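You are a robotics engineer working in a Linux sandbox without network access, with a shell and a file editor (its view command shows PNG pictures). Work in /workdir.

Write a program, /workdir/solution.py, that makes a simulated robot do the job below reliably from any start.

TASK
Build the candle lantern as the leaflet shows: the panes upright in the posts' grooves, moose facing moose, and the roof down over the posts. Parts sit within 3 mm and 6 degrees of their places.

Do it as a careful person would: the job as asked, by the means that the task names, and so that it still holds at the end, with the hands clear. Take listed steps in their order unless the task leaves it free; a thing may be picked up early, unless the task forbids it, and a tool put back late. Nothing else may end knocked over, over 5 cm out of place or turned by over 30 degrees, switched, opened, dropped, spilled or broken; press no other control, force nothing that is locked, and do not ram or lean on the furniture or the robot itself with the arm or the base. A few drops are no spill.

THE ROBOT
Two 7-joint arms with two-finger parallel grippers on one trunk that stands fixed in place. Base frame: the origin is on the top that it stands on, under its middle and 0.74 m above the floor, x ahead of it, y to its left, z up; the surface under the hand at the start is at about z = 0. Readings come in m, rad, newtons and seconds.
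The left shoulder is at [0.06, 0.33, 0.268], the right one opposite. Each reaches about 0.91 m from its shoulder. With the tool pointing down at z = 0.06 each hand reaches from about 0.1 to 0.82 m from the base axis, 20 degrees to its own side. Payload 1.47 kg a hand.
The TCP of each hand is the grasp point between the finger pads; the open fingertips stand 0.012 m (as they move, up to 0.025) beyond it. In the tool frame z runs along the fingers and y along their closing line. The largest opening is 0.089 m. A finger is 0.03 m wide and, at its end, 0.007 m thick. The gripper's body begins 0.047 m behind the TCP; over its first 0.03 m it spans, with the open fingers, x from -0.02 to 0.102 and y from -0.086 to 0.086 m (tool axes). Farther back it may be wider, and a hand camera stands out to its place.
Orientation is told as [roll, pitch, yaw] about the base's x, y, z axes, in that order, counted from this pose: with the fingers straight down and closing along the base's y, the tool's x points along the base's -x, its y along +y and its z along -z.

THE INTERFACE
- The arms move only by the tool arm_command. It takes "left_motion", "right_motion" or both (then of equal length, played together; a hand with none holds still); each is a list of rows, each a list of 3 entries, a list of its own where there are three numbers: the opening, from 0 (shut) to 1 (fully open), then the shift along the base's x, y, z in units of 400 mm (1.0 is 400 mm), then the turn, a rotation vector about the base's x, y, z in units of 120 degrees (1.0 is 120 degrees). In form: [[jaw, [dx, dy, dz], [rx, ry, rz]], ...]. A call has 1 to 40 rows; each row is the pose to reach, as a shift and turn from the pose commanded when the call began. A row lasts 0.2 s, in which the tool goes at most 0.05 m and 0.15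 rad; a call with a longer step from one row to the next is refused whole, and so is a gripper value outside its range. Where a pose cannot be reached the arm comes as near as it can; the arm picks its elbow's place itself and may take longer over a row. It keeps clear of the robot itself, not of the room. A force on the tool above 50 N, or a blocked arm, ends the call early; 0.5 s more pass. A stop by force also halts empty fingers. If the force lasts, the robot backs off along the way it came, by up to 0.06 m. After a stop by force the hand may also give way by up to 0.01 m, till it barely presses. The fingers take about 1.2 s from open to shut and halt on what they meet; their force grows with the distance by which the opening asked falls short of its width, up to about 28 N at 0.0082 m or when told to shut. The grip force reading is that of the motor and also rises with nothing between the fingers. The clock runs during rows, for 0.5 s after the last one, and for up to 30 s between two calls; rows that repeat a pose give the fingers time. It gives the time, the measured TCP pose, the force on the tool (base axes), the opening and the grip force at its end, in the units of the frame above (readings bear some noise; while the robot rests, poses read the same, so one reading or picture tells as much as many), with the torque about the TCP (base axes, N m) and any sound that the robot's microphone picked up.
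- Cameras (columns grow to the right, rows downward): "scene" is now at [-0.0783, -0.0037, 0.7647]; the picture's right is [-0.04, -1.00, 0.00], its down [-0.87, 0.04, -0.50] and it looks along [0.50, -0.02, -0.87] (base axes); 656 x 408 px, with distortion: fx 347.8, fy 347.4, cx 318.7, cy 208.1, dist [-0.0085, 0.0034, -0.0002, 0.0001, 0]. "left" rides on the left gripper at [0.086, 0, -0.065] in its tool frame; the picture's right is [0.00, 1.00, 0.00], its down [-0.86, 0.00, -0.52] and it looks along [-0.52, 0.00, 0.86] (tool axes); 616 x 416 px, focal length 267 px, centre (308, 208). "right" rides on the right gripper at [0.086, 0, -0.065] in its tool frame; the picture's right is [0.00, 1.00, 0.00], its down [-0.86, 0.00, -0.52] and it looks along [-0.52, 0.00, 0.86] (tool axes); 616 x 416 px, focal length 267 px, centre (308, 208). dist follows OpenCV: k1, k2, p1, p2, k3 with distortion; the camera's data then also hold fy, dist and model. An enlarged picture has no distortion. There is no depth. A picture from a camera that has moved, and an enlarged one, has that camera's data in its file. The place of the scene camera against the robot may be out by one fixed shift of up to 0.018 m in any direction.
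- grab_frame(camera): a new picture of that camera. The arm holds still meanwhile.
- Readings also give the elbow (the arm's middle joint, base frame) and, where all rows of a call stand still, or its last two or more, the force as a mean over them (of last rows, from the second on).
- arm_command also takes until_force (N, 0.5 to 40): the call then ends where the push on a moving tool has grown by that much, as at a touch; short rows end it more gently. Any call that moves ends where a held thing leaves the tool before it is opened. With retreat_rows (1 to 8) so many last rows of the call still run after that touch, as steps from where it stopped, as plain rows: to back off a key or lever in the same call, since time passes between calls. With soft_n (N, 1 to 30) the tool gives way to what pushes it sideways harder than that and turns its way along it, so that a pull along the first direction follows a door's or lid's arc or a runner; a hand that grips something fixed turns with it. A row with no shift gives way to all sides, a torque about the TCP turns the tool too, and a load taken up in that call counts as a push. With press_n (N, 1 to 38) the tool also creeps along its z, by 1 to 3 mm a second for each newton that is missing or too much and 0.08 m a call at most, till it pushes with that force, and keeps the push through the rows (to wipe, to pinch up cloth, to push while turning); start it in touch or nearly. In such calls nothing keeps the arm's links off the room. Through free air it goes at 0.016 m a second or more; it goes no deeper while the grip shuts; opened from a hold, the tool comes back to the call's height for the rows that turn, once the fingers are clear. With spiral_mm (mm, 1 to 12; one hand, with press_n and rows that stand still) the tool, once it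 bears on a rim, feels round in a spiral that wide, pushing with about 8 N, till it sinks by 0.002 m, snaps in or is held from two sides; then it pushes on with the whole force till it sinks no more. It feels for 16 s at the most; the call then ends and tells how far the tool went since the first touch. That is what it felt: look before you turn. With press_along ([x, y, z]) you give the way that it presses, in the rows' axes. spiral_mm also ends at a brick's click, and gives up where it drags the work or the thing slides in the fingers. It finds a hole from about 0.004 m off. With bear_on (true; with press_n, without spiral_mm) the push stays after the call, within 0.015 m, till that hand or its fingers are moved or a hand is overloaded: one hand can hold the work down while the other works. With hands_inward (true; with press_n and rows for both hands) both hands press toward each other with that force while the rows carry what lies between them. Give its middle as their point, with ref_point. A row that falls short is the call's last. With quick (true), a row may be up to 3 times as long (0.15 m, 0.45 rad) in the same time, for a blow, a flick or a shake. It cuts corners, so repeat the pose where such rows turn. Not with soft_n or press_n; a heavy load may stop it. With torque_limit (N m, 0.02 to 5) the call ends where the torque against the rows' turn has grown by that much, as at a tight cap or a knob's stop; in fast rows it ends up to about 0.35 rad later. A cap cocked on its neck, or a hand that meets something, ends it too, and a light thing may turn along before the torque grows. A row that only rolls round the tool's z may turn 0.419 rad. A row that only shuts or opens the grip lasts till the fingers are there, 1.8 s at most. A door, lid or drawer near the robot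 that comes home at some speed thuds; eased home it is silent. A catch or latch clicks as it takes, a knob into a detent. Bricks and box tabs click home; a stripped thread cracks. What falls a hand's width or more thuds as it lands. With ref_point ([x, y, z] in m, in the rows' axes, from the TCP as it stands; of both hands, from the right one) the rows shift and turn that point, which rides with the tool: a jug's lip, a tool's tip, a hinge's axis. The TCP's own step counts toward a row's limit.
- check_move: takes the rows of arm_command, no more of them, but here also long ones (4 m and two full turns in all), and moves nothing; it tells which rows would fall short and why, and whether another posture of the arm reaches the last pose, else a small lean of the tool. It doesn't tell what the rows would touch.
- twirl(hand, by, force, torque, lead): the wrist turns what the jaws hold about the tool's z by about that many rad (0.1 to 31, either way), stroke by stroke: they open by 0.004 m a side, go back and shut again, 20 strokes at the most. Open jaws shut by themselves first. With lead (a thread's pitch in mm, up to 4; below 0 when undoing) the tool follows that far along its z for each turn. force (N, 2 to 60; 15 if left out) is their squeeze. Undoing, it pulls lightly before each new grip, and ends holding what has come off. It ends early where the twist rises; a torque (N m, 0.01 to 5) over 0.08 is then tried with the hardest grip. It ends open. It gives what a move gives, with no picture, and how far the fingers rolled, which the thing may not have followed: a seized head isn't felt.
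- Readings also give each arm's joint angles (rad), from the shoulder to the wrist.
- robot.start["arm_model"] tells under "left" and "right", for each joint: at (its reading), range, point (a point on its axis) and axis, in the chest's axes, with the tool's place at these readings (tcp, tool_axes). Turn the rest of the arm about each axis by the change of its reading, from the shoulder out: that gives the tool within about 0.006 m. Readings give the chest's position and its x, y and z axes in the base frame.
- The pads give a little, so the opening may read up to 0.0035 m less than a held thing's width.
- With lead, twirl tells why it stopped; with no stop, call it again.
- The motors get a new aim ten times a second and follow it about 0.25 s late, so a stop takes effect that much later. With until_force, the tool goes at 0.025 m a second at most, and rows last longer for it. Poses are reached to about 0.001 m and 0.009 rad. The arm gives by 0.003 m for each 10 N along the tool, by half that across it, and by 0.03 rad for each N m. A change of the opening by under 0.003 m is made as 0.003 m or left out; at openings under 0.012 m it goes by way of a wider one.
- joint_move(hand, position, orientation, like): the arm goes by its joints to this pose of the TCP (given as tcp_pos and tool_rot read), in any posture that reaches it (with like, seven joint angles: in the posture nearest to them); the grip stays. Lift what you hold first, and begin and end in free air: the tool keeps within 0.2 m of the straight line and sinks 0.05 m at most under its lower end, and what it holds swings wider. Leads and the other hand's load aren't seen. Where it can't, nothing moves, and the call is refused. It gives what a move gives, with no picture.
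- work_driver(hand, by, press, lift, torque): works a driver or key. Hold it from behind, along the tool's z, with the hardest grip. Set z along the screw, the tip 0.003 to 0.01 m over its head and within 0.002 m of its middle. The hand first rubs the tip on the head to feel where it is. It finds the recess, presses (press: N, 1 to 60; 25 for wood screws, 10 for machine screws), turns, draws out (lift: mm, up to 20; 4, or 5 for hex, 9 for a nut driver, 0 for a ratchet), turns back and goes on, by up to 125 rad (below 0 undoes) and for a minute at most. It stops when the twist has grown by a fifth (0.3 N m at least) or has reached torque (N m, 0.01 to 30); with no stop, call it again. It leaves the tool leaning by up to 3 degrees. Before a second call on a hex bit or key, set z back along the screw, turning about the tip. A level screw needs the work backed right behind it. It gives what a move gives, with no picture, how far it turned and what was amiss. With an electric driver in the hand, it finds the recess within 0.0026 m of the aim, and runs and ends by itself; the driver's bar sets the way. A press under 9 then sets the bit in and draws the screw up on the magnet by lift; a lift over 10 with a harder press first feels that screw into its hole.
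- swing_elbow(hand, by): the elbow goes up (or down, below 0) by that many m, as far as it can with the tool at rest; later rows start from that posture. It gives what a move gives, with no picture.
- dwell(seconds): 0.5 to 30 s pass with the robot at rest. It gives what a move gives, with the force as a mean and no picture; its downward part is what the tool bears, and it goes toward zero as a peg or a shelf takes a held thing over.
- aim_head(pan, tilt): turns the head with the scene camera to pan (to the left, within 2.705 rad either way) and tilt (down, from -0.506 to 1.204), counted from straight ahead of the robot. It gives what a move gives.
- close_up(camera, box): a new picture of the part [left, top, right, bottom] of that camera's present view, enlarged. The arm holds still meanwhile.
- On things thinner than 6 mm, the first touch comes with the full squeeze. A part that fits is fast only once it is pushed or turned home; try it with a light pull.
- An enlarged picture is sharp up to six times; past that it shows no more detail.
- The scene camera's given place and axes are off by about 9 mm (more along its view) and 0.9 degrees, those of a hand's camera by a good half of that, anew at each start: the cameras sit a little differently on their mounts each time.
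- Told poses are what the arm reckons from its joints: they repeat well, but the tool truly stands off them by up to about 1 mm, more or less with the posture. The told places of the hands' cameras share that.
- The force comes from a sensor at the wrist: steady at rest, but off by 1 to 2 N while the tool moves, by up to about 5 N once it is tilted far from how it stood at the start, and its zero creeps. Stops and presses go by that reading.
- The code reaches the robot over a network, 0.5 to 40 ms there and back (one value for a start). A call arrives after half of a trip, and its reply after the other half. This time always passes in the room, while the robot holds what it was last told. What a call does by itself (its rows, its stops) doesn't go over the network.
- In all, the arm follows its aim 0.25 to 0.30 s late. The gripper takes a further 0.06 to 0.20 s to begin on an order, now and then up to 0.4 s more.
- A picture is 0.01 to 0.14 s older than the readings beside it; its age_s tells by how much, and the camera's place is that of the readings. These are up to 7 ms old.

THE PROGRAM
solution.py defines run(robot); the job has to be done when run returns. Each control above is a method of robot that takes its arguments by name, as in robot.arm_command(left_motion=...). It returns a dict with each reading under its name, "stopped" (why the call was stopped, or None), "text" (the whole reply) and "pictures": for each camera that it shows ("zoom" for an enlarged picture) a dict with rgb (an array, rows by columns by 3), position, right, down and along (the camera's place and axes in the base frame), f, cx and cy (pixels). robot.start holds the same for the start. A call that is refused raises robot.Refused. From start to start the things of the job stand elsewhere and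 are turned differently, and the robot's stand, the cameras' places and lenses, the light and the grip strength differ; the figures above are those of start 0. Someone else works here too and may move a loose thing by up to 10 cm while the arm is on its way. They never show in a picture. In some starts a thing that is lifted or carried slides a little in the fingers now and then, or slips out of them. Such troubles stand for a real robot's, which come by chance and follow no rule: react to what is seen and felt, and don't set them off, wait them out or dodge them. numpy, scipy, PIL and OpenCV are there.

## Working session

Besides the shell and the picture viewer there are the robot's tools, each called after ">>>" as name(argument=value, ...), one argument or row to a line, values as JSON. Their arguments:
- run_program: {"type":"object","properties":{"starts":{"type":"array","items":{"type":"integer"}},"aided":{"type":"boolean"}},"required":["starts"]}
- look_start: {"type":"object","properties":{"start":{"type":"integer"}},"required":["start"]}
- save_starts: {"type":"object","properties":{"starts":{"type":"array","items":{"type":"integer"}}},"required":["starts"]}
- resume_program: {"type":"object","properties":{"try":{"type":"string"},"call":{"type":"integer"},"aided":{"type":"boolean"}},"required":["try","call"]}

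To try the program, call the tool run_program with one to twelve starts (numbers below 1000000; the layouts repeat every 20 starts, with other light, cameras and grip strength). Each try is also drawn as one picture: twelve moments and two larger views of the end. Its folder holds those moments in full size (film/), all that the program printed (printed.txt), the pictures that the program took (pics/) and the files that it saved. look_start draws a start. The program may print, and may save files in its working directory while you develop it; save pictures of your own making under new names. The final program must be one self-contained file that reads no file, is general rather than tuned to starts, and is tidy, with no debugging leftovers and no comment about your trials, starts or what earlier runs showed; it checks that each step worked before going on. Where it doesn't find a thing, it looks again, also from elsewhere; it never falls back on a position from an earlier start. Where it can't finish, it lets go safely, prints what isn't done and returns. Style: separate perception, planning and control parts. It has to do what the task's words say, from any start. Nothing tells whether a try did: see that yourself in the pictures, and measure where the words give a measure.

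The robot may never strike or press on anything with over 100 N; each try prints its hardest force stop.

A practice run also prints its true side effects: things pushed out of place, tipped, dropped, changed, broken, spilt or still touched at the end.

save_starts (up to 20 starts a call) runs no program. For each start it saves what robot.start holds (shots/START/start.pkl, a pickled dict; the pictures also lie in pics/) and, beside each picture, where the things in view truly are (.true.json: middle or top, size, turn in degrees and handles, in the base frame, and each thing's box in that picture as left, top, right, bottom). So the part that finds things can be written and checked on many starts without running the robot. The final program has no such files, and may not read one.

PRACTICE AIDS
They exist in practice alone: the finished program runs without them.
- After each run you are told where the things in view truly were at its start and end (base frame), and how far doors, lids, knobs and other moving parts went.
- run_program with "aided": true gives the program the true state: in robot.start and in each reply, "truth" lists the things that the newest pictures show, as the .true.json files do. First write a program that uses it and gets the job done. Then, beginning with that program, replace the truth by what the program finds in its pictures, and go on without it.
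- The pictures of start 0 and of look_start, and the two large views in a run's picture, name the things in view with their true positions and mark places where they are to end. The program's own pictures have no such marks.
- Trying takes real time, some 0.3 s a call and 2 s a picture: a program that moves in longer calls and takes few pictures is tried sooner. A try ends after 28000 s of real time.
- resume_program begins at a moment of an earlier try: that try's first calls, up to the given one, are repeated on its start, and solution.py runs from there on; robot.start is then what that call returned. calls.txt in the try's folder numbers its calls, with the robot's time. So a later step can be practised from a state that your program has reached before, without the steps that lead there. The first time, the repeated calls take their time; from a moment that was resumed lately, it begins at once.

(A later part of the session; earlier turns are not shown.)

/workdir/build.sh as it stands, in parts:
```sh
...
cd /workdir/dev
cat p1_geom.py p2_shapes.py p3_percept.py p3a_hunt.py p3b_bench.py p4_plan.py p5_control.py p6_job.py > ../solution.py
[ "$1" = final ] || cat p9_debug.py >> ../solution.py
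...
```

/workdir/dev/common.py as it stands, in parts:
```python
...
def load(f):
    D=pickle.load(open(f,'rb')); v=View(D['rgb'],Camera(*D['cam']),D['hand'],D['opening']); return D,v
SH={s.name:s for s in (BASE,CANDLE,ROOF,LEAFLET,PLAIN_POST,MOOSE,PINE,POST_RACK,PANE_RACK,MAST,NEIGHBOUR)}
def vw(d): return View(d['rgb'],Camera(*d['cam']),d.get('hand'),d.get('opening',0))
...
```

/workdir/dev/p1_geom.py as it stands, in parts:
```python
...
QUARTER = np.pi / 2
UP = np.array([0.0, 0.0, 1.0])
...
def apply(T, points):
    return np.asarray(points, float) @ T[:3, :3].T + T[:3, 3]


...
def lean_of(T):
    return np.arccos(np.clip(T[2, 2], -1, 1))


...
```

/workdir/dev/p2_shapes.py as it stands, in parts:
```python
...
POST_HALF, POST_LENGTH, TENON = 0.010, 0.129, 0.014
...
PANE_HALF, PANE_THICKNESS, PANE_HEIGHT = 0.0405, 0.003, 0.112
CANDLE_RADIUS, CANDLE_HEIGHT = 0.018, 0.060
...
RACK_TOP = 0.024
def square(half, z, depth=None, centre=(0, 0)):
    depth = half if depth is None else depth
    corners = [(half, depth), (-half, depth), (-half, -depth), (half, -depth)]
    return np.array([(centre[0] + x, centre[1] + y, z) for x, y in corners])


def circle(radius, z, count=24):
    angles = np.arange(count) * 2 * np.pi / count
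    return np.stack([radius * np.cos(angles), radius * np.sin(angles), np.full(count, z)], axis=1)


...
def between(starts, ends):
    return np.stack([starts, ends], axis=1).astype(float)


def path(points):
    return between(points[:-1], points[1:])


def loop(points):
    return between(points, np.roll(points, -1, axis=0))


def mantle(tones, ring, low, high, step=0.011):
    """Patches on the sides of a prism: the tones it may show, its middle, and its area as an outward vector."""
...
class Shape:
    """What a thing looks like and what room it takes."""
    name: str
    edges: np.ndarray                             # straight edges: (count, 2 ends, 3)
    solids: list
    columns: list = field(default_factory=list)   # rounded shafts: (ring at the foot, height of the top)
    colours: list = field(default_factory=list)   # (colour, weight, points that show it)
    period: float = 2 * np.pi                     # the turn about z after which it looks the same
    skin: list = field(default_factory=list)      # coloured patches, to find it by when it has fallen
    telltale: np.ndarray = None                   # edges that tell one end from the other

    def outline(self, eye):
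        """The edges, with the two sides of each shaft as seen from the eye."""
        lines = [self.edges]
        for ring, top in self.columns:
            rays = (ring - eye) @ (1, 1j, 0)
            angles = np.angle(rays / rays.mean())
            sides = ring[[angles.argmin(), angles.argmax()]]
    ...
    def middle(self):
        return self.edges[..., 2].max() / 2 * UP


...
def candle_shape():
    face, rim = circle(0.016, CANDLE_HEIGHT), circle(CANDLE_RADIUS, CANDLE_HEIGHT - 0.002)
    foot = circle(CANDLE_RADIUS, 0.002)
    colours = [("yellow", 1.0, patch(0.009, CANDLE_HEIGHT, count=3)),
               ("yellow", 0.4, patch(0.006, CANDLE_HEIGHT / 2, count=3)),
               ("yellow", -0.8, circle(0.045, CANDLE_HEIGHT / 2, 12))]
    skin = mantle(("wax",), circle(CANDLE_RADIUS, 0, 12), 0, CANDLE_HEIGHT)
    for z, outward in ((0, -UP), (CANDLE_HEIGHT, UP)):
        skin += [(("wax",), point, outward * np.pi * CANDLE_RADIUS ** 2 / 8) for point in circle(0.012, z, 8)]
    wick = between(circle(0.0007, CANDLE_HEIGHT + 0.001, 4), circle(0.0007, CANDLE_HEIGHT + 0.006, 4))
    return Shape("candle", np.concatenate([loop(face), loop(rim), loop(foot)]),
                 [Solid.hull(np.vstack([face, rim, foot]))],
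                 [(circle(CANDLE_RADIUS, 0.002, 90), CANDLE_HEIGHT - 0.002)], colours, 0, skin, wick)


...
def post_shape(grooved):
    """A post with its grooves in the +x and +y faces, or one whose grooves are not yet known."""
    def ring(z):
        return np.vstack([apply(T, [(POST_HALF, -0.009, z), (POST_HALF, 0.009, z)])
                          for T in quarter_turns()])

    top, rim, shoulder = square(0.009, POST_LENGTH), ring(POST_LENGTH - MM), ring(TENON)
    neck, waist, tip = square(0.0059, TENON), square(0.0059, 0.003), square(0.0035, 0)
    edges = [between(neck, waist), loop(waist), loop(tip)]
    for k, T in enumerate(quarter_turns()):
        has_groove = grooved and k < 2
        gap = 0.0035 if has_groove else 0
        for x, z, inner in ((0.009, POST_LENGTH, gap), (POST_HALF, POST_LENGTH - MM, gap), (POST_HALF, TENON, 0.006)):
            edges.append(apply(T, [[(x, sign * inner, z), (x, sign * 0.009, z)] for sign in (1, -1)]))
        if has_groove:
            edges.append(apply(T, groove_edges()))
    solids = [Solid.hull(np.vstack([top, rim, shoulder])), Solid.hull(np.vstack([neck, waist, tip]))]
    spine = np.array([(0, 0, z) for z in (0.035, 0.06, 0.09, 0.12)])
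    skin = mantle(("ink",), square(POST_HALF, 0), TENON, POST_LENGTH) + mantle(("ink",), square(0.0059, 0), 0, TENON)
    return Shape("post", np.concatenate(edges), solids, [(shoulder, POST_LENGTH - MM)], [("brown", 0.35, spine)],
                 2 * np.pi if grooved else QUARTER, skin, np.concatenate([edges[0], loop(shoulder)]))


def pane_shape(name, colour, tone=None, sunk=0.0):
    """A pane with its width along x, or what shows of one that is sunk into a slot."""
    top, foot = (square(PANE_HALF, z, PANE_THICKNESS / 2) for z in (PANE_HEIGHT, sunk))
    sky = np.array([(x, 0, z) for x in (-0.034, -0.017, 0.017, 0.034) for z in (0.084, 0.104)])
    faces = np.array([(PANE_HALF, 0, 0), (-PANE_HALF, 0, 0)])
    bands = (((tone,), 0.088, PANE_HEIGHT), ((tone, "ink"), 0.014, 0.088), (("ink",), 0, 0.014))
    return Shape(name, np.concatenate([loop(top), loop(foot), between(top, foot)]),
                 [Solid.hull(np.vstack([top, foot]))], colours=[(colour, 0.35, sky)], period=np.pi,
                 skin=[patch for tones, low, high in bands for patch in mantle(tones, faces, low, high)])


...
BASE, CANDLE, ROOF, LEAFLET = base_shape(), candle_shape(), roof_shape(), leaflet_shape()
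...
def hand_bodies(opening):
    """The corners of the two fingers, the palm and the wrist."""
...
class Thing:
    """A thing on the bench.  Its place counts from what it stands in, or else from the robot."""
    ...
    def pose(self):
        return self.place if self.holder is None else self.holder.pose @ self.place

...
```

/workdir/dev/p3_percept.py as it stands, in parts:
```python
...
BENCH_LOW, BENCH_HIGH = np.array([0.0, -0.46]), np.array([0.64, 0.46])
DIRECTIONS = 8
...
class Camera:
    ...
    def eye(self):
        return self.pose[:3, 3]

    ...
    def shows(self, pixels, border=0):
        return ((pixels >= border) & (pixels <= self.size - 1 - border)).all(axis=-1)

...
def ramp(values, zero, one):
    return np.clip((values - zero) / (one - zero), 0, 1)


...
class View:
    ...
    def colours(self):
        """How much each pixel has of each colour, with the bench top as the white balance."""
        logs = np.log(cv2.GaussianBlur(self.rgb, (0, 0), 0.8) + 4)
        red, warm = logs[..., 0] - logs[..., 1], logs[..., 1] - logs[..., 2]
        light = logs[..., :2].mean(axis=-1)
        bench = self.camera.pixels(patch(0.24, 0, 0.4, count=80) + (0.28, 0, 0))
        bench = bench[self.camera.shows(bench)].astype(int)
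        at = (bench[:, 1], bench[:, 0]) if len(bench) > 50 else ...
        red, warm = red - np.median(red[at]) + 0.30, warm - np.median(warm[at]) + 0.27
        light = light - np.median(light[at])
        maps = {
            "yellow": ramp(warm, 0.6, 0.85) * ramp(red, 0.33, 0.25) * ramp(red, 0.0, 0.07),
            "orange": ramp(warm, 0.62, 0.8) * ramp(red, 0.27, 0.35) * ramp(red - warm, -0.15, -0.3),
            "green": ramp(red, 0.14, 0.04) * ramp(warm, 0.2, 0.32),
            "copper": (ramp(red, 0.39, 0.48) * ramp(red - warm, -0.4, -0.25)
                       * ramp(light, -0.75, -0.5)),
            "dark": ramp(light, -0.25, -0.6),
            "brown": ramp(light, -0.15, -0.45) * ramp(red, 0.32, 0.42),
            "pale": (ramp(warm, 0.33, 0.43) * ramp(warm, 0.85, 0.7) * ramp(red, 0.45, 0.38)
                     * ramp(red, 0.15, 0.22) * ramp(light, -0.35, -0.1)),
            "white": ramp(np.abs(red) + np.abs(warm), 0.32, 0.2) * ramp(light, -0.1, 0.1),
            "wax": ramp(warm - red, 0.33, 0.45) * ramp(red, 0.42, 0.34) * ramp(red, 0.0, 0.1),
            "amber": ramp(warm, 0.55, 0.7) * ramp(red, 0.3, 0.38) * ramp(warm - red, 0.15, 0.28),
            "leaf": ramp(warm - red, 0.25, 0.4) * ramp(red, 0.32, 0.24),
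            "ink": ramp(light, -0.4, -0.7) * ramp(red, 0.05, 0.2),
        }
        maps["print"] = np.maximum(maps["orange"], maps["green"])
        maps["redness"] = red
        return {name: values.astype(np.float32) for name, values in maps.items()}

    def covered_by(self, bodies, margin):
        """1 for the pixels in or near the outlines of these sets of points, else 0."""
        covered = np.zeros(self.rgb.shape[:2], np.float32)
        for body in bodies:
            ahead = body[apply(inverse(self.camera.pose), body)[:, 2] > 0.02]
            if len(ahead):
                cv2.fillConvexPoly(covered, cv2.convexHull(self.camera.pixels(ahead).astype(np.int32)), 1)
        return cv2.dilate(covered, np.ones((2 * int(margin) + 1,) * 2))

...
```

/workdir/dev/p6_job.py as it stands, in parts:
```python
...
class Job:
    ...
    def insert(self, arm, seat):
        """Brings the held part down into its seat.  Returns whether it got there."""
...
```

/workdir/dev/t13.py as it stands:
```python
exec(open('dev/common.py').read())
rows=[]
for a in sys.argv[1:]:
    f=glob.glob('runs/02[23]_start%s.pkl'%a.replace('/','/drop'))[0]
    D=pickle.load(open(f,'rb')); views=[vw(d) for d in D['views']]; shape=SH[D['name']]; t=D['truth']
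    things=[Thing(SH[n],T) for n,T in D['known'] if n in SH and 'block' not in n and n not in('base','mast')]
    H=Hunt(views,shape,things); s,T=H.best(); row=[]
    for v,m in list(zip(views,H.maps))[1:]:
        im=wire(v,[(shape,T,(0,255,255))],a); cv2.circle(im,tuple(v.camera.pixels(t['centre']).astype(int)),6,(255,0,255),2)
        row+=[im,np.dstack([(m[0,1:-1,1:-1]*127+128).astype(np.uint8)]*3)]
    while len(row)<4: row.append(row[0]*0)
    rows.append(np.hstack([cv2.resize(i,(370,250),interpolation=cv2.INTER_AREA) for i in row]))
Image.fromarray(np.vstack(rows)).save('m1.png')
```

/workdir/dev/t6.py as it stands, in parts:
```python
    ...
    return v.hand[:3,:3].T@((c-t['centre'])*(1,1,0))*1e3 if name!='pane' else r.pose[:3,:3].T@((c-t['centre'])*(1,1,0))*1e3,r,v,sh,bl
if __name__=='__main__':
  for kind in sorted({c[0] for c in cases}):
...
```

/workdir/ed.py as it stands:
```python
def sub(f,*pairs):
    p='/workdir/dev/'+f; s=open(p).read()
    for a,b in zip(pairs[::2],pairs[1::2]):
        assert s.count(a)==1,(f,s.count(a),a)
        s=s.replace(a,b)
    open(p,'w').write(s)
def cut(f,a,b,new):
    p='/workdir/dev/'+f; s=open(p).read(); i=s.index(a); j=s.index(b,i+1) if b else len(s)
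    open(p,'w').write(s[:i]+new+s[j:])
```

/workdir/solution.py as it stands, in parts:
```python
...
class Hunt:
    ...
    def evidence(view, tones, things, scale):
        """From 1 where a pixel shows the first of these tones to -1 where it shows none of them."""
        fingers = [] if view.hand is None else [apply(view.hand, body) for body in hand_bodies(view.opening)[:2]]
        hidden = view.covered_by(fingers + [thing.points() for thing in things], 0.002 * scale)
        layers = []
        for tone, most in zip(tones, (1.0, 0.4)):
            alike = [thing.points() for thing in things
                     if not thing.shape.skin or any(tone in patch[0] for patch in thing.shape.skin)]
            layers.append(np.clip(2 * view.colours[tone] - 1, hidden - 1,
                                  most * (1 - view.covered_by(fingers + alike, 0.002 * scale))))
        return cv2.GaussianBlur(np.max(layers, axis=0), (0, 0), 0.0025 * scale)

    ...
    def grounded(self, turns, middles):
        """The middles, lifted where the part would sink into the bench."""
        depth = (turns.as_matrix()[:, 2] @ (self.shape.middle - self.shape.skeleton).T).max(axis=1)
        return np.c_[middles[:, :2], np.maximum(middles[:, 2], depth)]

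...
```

View /workdir/m1.png

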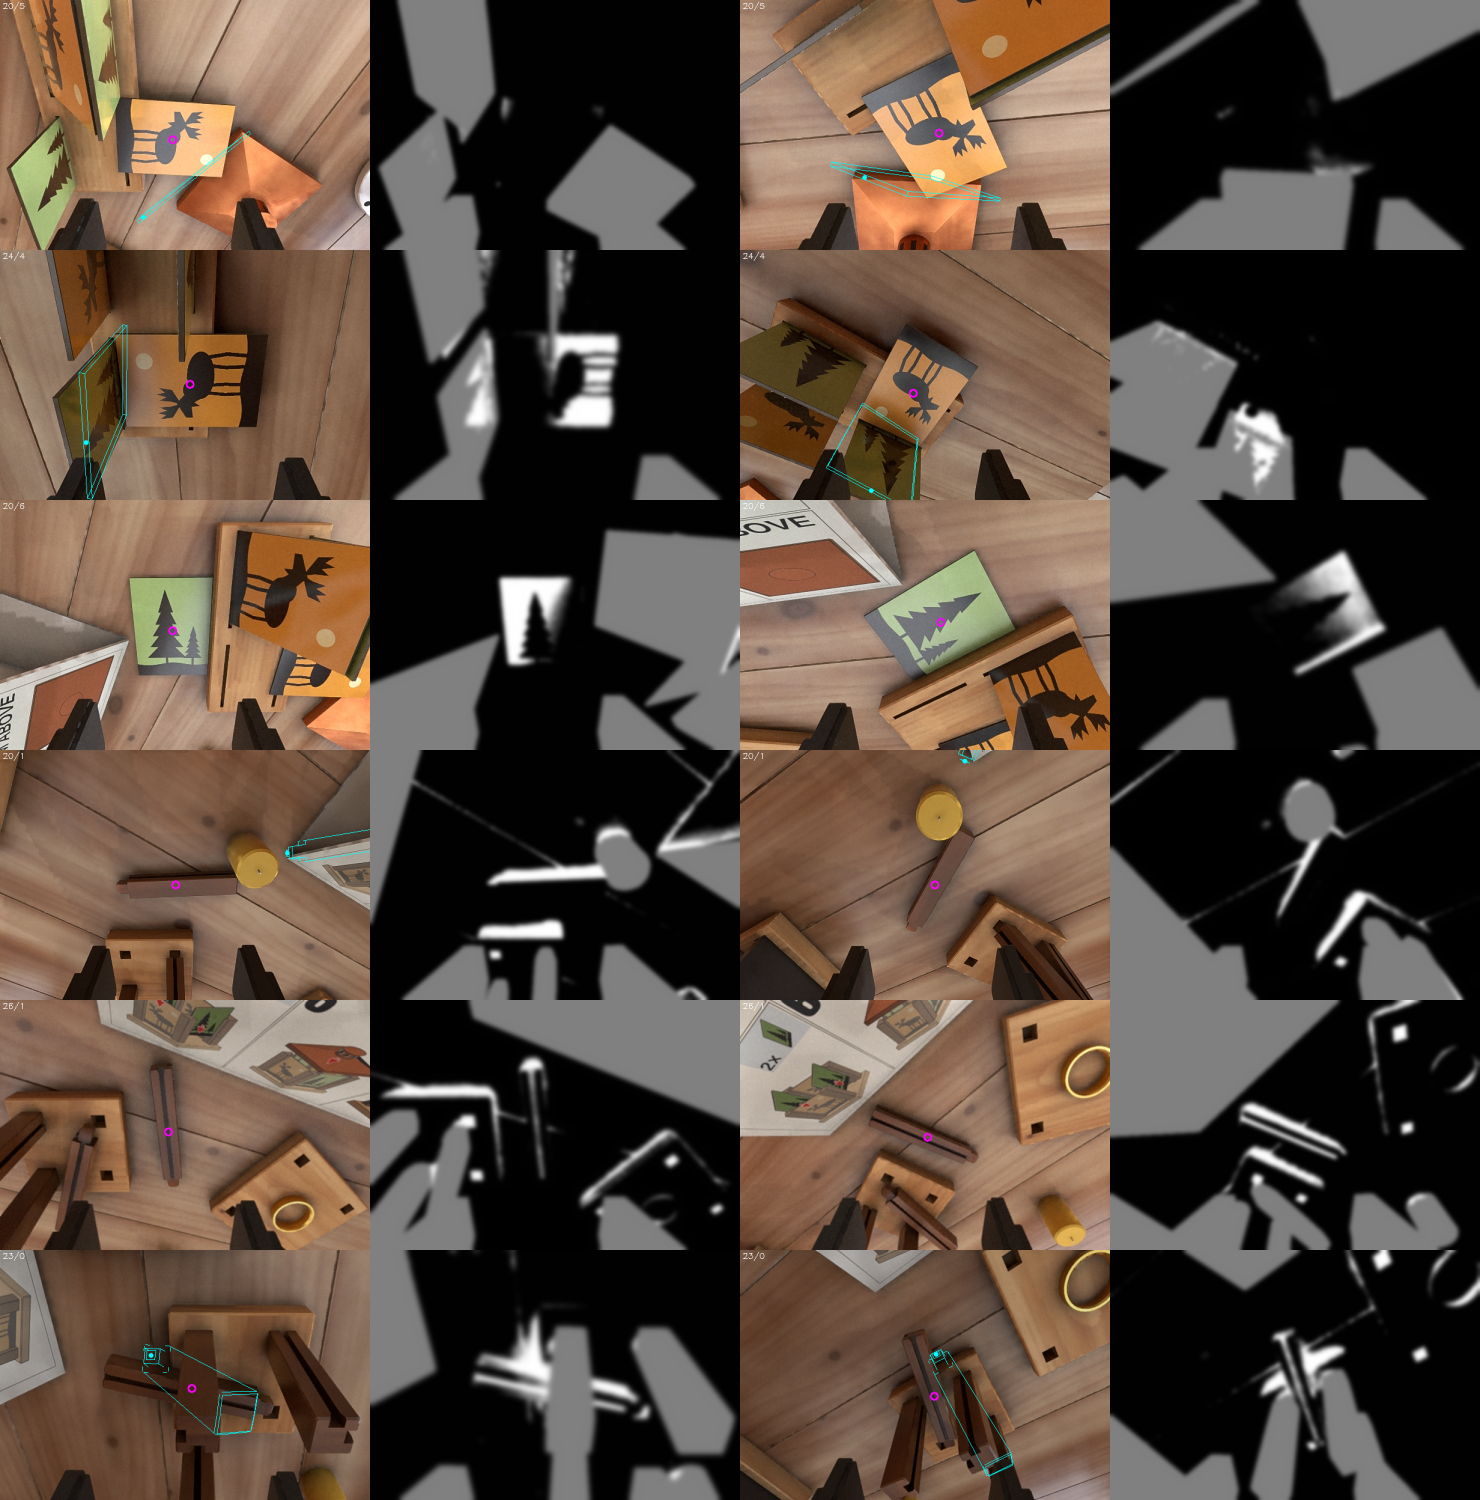

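```bash
cd /workdir; python3 - <<'E'
import sys; sys.path.insert(0,'/workdir')
from ed import *
sub('p2_shapes.py','''    telltale: np.ndarray = None ''','''    sketch: np.ndarray = None                     # its main lines, to the same end
    telltale: np.ndarray = None ''',
'colours, 0, skin, wick)','colours, 0, skin,\n                 np.concatenate([loop(circle(0.017, z, 10)) for z in (0.001, CANDLE_HEIGHT - 0.001)]), wick)',
'''skin, np.concatenate([edges[0], loop(shoulder)]))''','''skin, sketch, np.concatenate([edges[0], loop(shoulder)]))''',
'''    return Shape("post", np''','''    ends = square(POST_HALF, TENON), square(POST_HALF, POST_LENGTH)
    sketch = np.concatenate([between(*ends), loop(ends[0]), loop(ends[1]), edges[0]])
    return Shape("post", np''',
'''                 skin=[patch for tones, low, high in bands for patch in mantle(tones, faces, low, high)])''',
'''                 skin=[patch for tones, low, high in bands for patch in mantle(tones, faces, low, high)],
                 sketch=np.concatenate([loop(np.vstack([faces, faces[::-1] + PANE_HEIGHT * UP])), [faces + 0.0145 * UP]]))''',
'''mantle(("ink",), square(POST_HALF, 0), TENON, POST_LENGTH) + mantle(("ink",),''','''mantle(("walnut",), square(POST_HALF, 0), TENON, POST_LENGTH) + mantle(("walnut",),''')
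sub('p3_percept.py','''            "leaf": ramp(warm - red, 0.25, 0.4) * ramp(red, 0.32, 0.24),
            "ink": ramp(light, -0.4, -0.7) * ramp(red, 0.05, 0.2),
''','''            "leaf": np.maximum(ramp(warm - red, 0.25, 0.4) * ramp(red, 0.32, 0.24), ramp(red, 0.14, 0.04) * ramp(warm, 0.1, 0.2)),
            "ink": np.maximum(ramp(light, -0.4, -0.7), ramp(red + warm, 0.4, 0.25) * ramp(light, 0.1, -0.1)),
            "walnut": ramp(light, -0.05, -0.5) * ramp(red, 0.05, 0.2),
''','''"amber": ramp(warm, 0.55, 0.7) * ramp(red, 0.3, 0.38) * ramp(warm - red, 0.15, 0.28),''','''"amber": ramp(warm, 0.33, 0.7) * ramp(red, 0.18, 0.28) * ramp(warm - red, 0.0, 0.15),''')
E
cat > dev/p3a_hunt.py <<'E'


class Hunt:
    """Finds a fallen part in any pose: the pose in which its skin covers most of its tones and its
    sketch lies best on edges, in all the views together.  What known things account for counts
    neither for nor against a pose."""

    def __init__(self, views, shape, things):
        self.views, self.shape, self.random = views, shape, np.random.default_rng(0)
        tones, middles, areas = zip(*shape.skin)
        kinds = list(dict.fromkeys(tones))
        self.layers = np.array([kinds.index(kind) for kind in tones])
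        self.patches = np.array(middles) - shape.middle
        self.areas = np.array(areas) / (np.linalg.norm(areas, axis=1).sum() / 4)
        runs = [np.linspace(a, b, round(np.linalg.norm(b - a) / 0.014) + 1) for a, b in shape.sketch]
        self.strokes = np.concatenate([path(run) for run in runs]) - shape.middle
        self.length = np.linalg.norm(self.strokes[:, 1] - self.strokes[:, 0], axis=1).sum()
        self.ranges = [view.camera.eye[2] / -view.camera.pose[2, 2] for view in views]
        self.tone_maps, self.unexplained = [], []
        for view, far in zip(views, self.ranges):
            scale = view.camera.f / far
            hidden = view.covered_by([thing for thing in things if thing.shape.middle[2] > RACK_TOP], 0.002 * scale)
            self.tone_maps.append(np.array([self.evidence(view, kind, things, hidden, scale) for kind in kinds]))
            for thing in things:
                lines = view.camera.pixels(apply(thing.pose, thing.shape.edges)).astype(np.int32)
                cv2.polylines(hidden, lines, False, 1, int(0.003 * scale) + 1)
            self.unexplained.append(1 - hidden)

    @staticmethod
    def evidence(view, tones, things, hidden, scale):
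        """From 1 where a pixel shows the first of these tones to -1 where it shows none of them."""
        layers = []
        for tone, most in zip(tones, (1.0, 0.5)):
            alike = [thing for thing in things if thing.shape.middle[2] > RACK_TOP and (
                tone in ("ink", "walnut") or not thing.shape.skin or tone in thing.shape.skin[0][0])]
            layers.append(np.clip(2 * view.colours[tone] - 1, hidden - 1, most * (1 - view.covered_by(alike, 0.002 * scale))))
        return cv2.GaussianBlur(np.max(layers, axis=0), (0, 0), 0.0025 * scale)

    @lru_cache(maxsize=3)
    def edge_maps(self, reach):
        out = []
        for view, far, unexplained in zip(self.views, self.ranges, self.unexplained):
            pixels = max(1, round(reach * view.camera.f / far))
            disc = cv2.getStructuringElement(cv2.MORPH_ELLIPSE, (2 * pixels + 1,) * 2)
            spread = [cv2.GaussianBlur(cv2.dilate(m * unexplained, disc), (0, 0), 0.5 + pixels / 2) for m in view.edge_maps]
            out.append((np.array(spread) - 0.3) * unexplained)
        return out

    @staticmethod
    def lookup(maps, layers, view, pixels):
        at = np.clip(pixels + 0.5, 0, view.camera.size - 1).astype(int)
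        return maps[layers, at[..., 1], at[..., 0]] * view.camera.shows(pixels)

    def scores(self, turns, middles, reach):
        turns = turns.as_matrix().transpose(0, 2, 1)
        patches, areas = self.patches @ turns + middles[:, None], self.areas @ turns
        starts, ends = (self.strokes[:, k] @ turns + middles[:, None] for k in (0, 1))
        total = 0
        for view, far, tones, edges in zip(self.views, self.ranges, self.tone_maps, self.edge_maps(reach)):
            rays = view.camera.eye - patches
            shown = np.maximum((areas * rays).sum(axis=-1), 0) / np.linalg.norm(rays, axis=-1) ** 3 * far ** 2
            total += WT * (shown * self.lookup(tones, self.layers, view, view.camera.pixels(patches))).sum(axis=1)
            first, last = view.camera.pixels(starts), view.camera.pixels(ends)
            runs = (last - first) @ (1, 1j)
            facing = np.rint((np.angle(runs) + QUARTER) / np.pi * DIRECTIONS).astype(int) % DIRECTIONS
            shown = np.abs(runs) * far / view.camera.f / self.length
            total += WE * (shown * self.lookup(edges, facing, view, (first + last) / 2)).sum(axis=1)
        return total / len(self.views) - WZ * middles[:, 2]

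    def grounded(self, turns, middles):
        """The middles, lifted where the part would sink into the bench."""
        depth = -(turns.as_matrix()[:, 2] @ self.strokes[:, 0].T).min(axis=1)
        return np.c_[middles[:, :2], np.maximum(middles[:, 2], depth)]

    def seeds(self, count):
        """Points over the bench that show the part's tone."""
        points = self.random.uniform(np.r_[BENCH_LOW - 0.05, 0], np.r_[BENCH_HIGH + 0.1, 0.07], (300000, 3))
        weights = sum(np.maximum(self.lookup(maps, 0, view, view.camera.pixels(points)), 0)
                      for view, maps in zip(self.views, self.tone_maps)) ** 3 + 1e-9
        return self.random.choice(points, count, p=weights / weights.sum())

    def best(self, count=NC, climbers=CL, tries=TR):
        """The score and the pose of the best of many that climb from random poses, most of them lying."""
        yaws, flips = self.random.uniform(0, 2 * np.pi, count), self.random.integers(0, 2, count)
        tilts = self.random.normal(0, 1, (count, 2)) * self.random.choice([0.05, 0.25, 1.0], (count, 1))
        turns = Rotation.from_euler("ZXZ", np.c_[yaws, tilts[:, 0] + QUARTER, tilts[:, 1] + np.pi * flips])
        middles = self.grounded(turns, self.seeds(count) + self.random.normal(0, 0.012, (count, 3)))
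        scores = np.concatenate([self.scores(turns[k:k + 2000], middles[k:k + 2000], 0.004) for k in range(0, count, 2000)])
        for step in np.geomspace(0.012, 0.0005, 36):
            kept = np.argsort(-scores)[:climbers if step > 0.003 else climbers // 4]
            parents = np.repeat(kept, tries)
            changes = self.random.normal(0, step, (len(parents), 6)) * (self.random.random((len(parents), 6)) < 0.5)
            changes[::tries] = 0
            flips = np.zeros((len(parents), 3))
            flips[1::tries, 0], flips[2::tries, 1], flips[3::tries, 1] = np.pi, QUARTER, -QUARTER
            turns = turns[parents] * Rotation.from_rotvec(flips) * Rotation.from_rotvec(changes[:, 3:] / (0.05, 0.05, 0.02))
            middles = self.grounded(turns, middles[parents] + turns.apply(changes[:, :3]))
            scores = self.scores(turns, middles, 0.004 if step > 0.005 else 0.002 if step > 0.0015 else 0.001)
            winners = np.arange(len(kept)) * tries + scores.reshape(-1, tries).argmax(axis=1)
            turns, middles, scores = turns[winners], middles[winners], scores[winners]
        k = scores.argmax()
        return float(scores[k]), pose(middles[k], turns[k].as_rotvec()) @ pose(-self.shape.middle)
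E
sed -i '1i WT,WE,WZ,NC,CL,TR=[eval(__import__("os").environ.get(k,d)) for k,d in (("WT","0.3"),("WE","2"),("WZ","0.7"),("NC","20000"),("CL","80"),("TR","24"))]' dev/p3a_hunt.py
python3 - <<'E'
import sys; sys.path.insert(0,'/workdir')
from ed import *
cut('p3_percept.py','    def covered_by','        for body in bodies','''    def covered_by(self, things, margin):
        """1 for the pixels in or near the outlines of these things and of the fingers, else 0."""
        covered, bodies = np.zeros(self.rgb.shape[:2], np.float32), [thing.points() for thing in things]
        if self.hand is not None:
            bodies += [apply(self.hand, body) for body in hand_bodies(self.opening)[:2]]
''')
E
cat > dev/t11.py <<'E'
exec(open('dev/common.py').read())
from multiprocessing import Pool
def one(f):
    D=pickle.load(open(f,'rb')); views=[vw(d) for d in D['views']]; shape=SH[D['name']]; t=D['truth']
    if not t or (t['tilt']<5 and shape is not CANDLE): return None
    things=[Thing(SH[n],T) for n,T in D['known'] if n in SH and n!='mast']
    out=f[14:-4].replace('drop','')+' '+shape.name[:5]; res=[]
    for vs in (views[:1],views):
        t0=time.time(); s,T=Hunt(vs,shape,things).best(); d=(apply(T,shape.middle)-t['centre'])*1e3; l=np.degrees(lean_of(T))
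        out+=' | s%.2f d%.0f'%(s,np.linalg.norm(d))+(' tilt %.0f/%.0f'%(l,t['tilt']) if len(vs)>1 else ''); res.append(np.linalg.norm(d))
    return shape.name,out,res[0]<60,res[1]<6 and min(abs(l-t['tilt']),abs(180-l-t['tilt']))<7,s,time.time()-t0
if __name__=='__main__':
    R=sorted(r for r in Pool(2).map(one,sorted(glob.glob('runs/02[23]*/drop*.pkl'))) if r)
    for r in R:
        if not r[3]: print(r[1])
    print('scene ok',sum(r[2] for r in R),'all ok',sum(r[3] for r in R),'of',len(R),'t%.1f'%np.mean([r[5] for r in R]),'scores',np.sort([r[4] for r in R if r[3]]).round(2))
E
OMP_NUM_THREADS=1 python3 dev/t11.py
```

```text
24/5 moose | s1.05 d11 | s0.89 d9 tilt 46/36
20/0 post | s0.54 d670 | s0.24 d14 tilt 28/26
23/1 post | s0.76 d17 | s0.53 d11 tilt 104/117
26/2 post | s0.73 d93 | s0.69 d14 tilt 90/90
26/3 post | s0.81 d22 | s0.78 d6 tilt 86/100
29/0 post | s0.81 d15 | s0.81 d18 tilt 88/100
29/1 post | s0.93 d53 | s0.82 d17 tilt 98/100
29/3 post | s0.83 d18 | s0.90 d6 tilt 90/90
scene ok 40 all ok 42 of 50 t4.0 scores [0.52 0.52 0.59 0.64 0.65 0.66 0.67 0.67 0.7  0.72 0.73 0.74 0.74 0.75 0.75 0.75 0.75 0.77 0.77 0.78 0.78 0.79 0.79 0.86 0.86 0.88 0.88 0.88 0.91 0.94 0.94 0.96 0.96 0.97 1.02 1.14 1.17 1.27 1.29
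 1.33 1.36 1.5 ]
```

```bash
cd /workdir; export OMP_NUM_THREADS=1; for p in "WT=0.15 WZ=0.3" "WT=0.3 WZ=0.3 CL=200"; do echo "== $p"; env $p python3 dev/t11.py | cut -c1-90 | grep -v '^ '; done; python3 - <<'E'
import re
s=open('/workdir/dev/t13.py').read()
s=s.replace(" and 'block' not in n and n not in('base','mast')"," and n!='mast'").replace("H.maps","H.tone_maps").replace("row+=[im,np.dstack([(m[0,1:-1,1:-1]*127+128).astype(np.uint8)]*3)]","row+=[im]").replace("while len(row)<4","while len(row)<2").replace("(370,250)","(370,250)").replace("np.vstack(rows)","np.vstack([np.hstack(rows[i:i+2]) for i in range(0,len(rows),2)])")
open('/workdir/dev/t13.py','w').write(s)
E
python3 dev/t13.py 24/5 20/0 23/1 26/2 26/3 29/0 29/1 29/3
```

```text
== WT=0.15 WZ=0.3
2/2 candl | s0.66 d282 | s0.36 d33 tilt 29/90
20/0 post | s0.53 d638 | s0.17 d62 tilt 85/26
23/1 post | s0.65 d25 | s0.46 d16 tilt 76/117
26/0 post | s0.58 d817 | s0.64 d10 tilt 83/90
26/2 post | s0.63 d83 | s0.62 d6 tilt 90/90
26/3 post | s0.73 d38 | s0.69 d17 tilt 93/100
29/0 post | s0.70 d15 | s0.68 d9 tilt 84/100
29/1 post | s0.87 d70 | s0.75 d17 tilt 94/100
scene ok 31 all ok 42 of 50 t4.1 scores [0.47 0.53 0.53 0.53 0.56 0.57 0.58 0.58 0.65 0.65
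== WT=0.3 WZ=0.3 CL=200
26/5 moose | s0.60 d16 | s0.62 d13 tilt 51/36
20/0 post | s0.56 d624 | s0.29 d13 tilt 28/26
23/1 post | s0.78 d19 | s0.54 d11 tilt 104/117
26/0 post | s0.63 d13 | s0.77 d8 tilt 94/90
26/2 post | s0.77 d108 | s0.69 d14 tilt 90/90
26/3 post | s0.83 d28 | s0.79 d6 tilt 85/100
29/0 post | s0.82 d14 | s0.84 d9 tilt 85/100
29/1 post | s0.98 d86 | s0.83 d16 tilt 95/100
29/3 post | s0.87 d131 | s0.91 d6 tilt 90/90
scene ok 36 all ok 41 of 50 t7.1 scores [0.53 0.55 0.61 0.66 0.67 0.67 0.68 0.69 0.72 0.73
```

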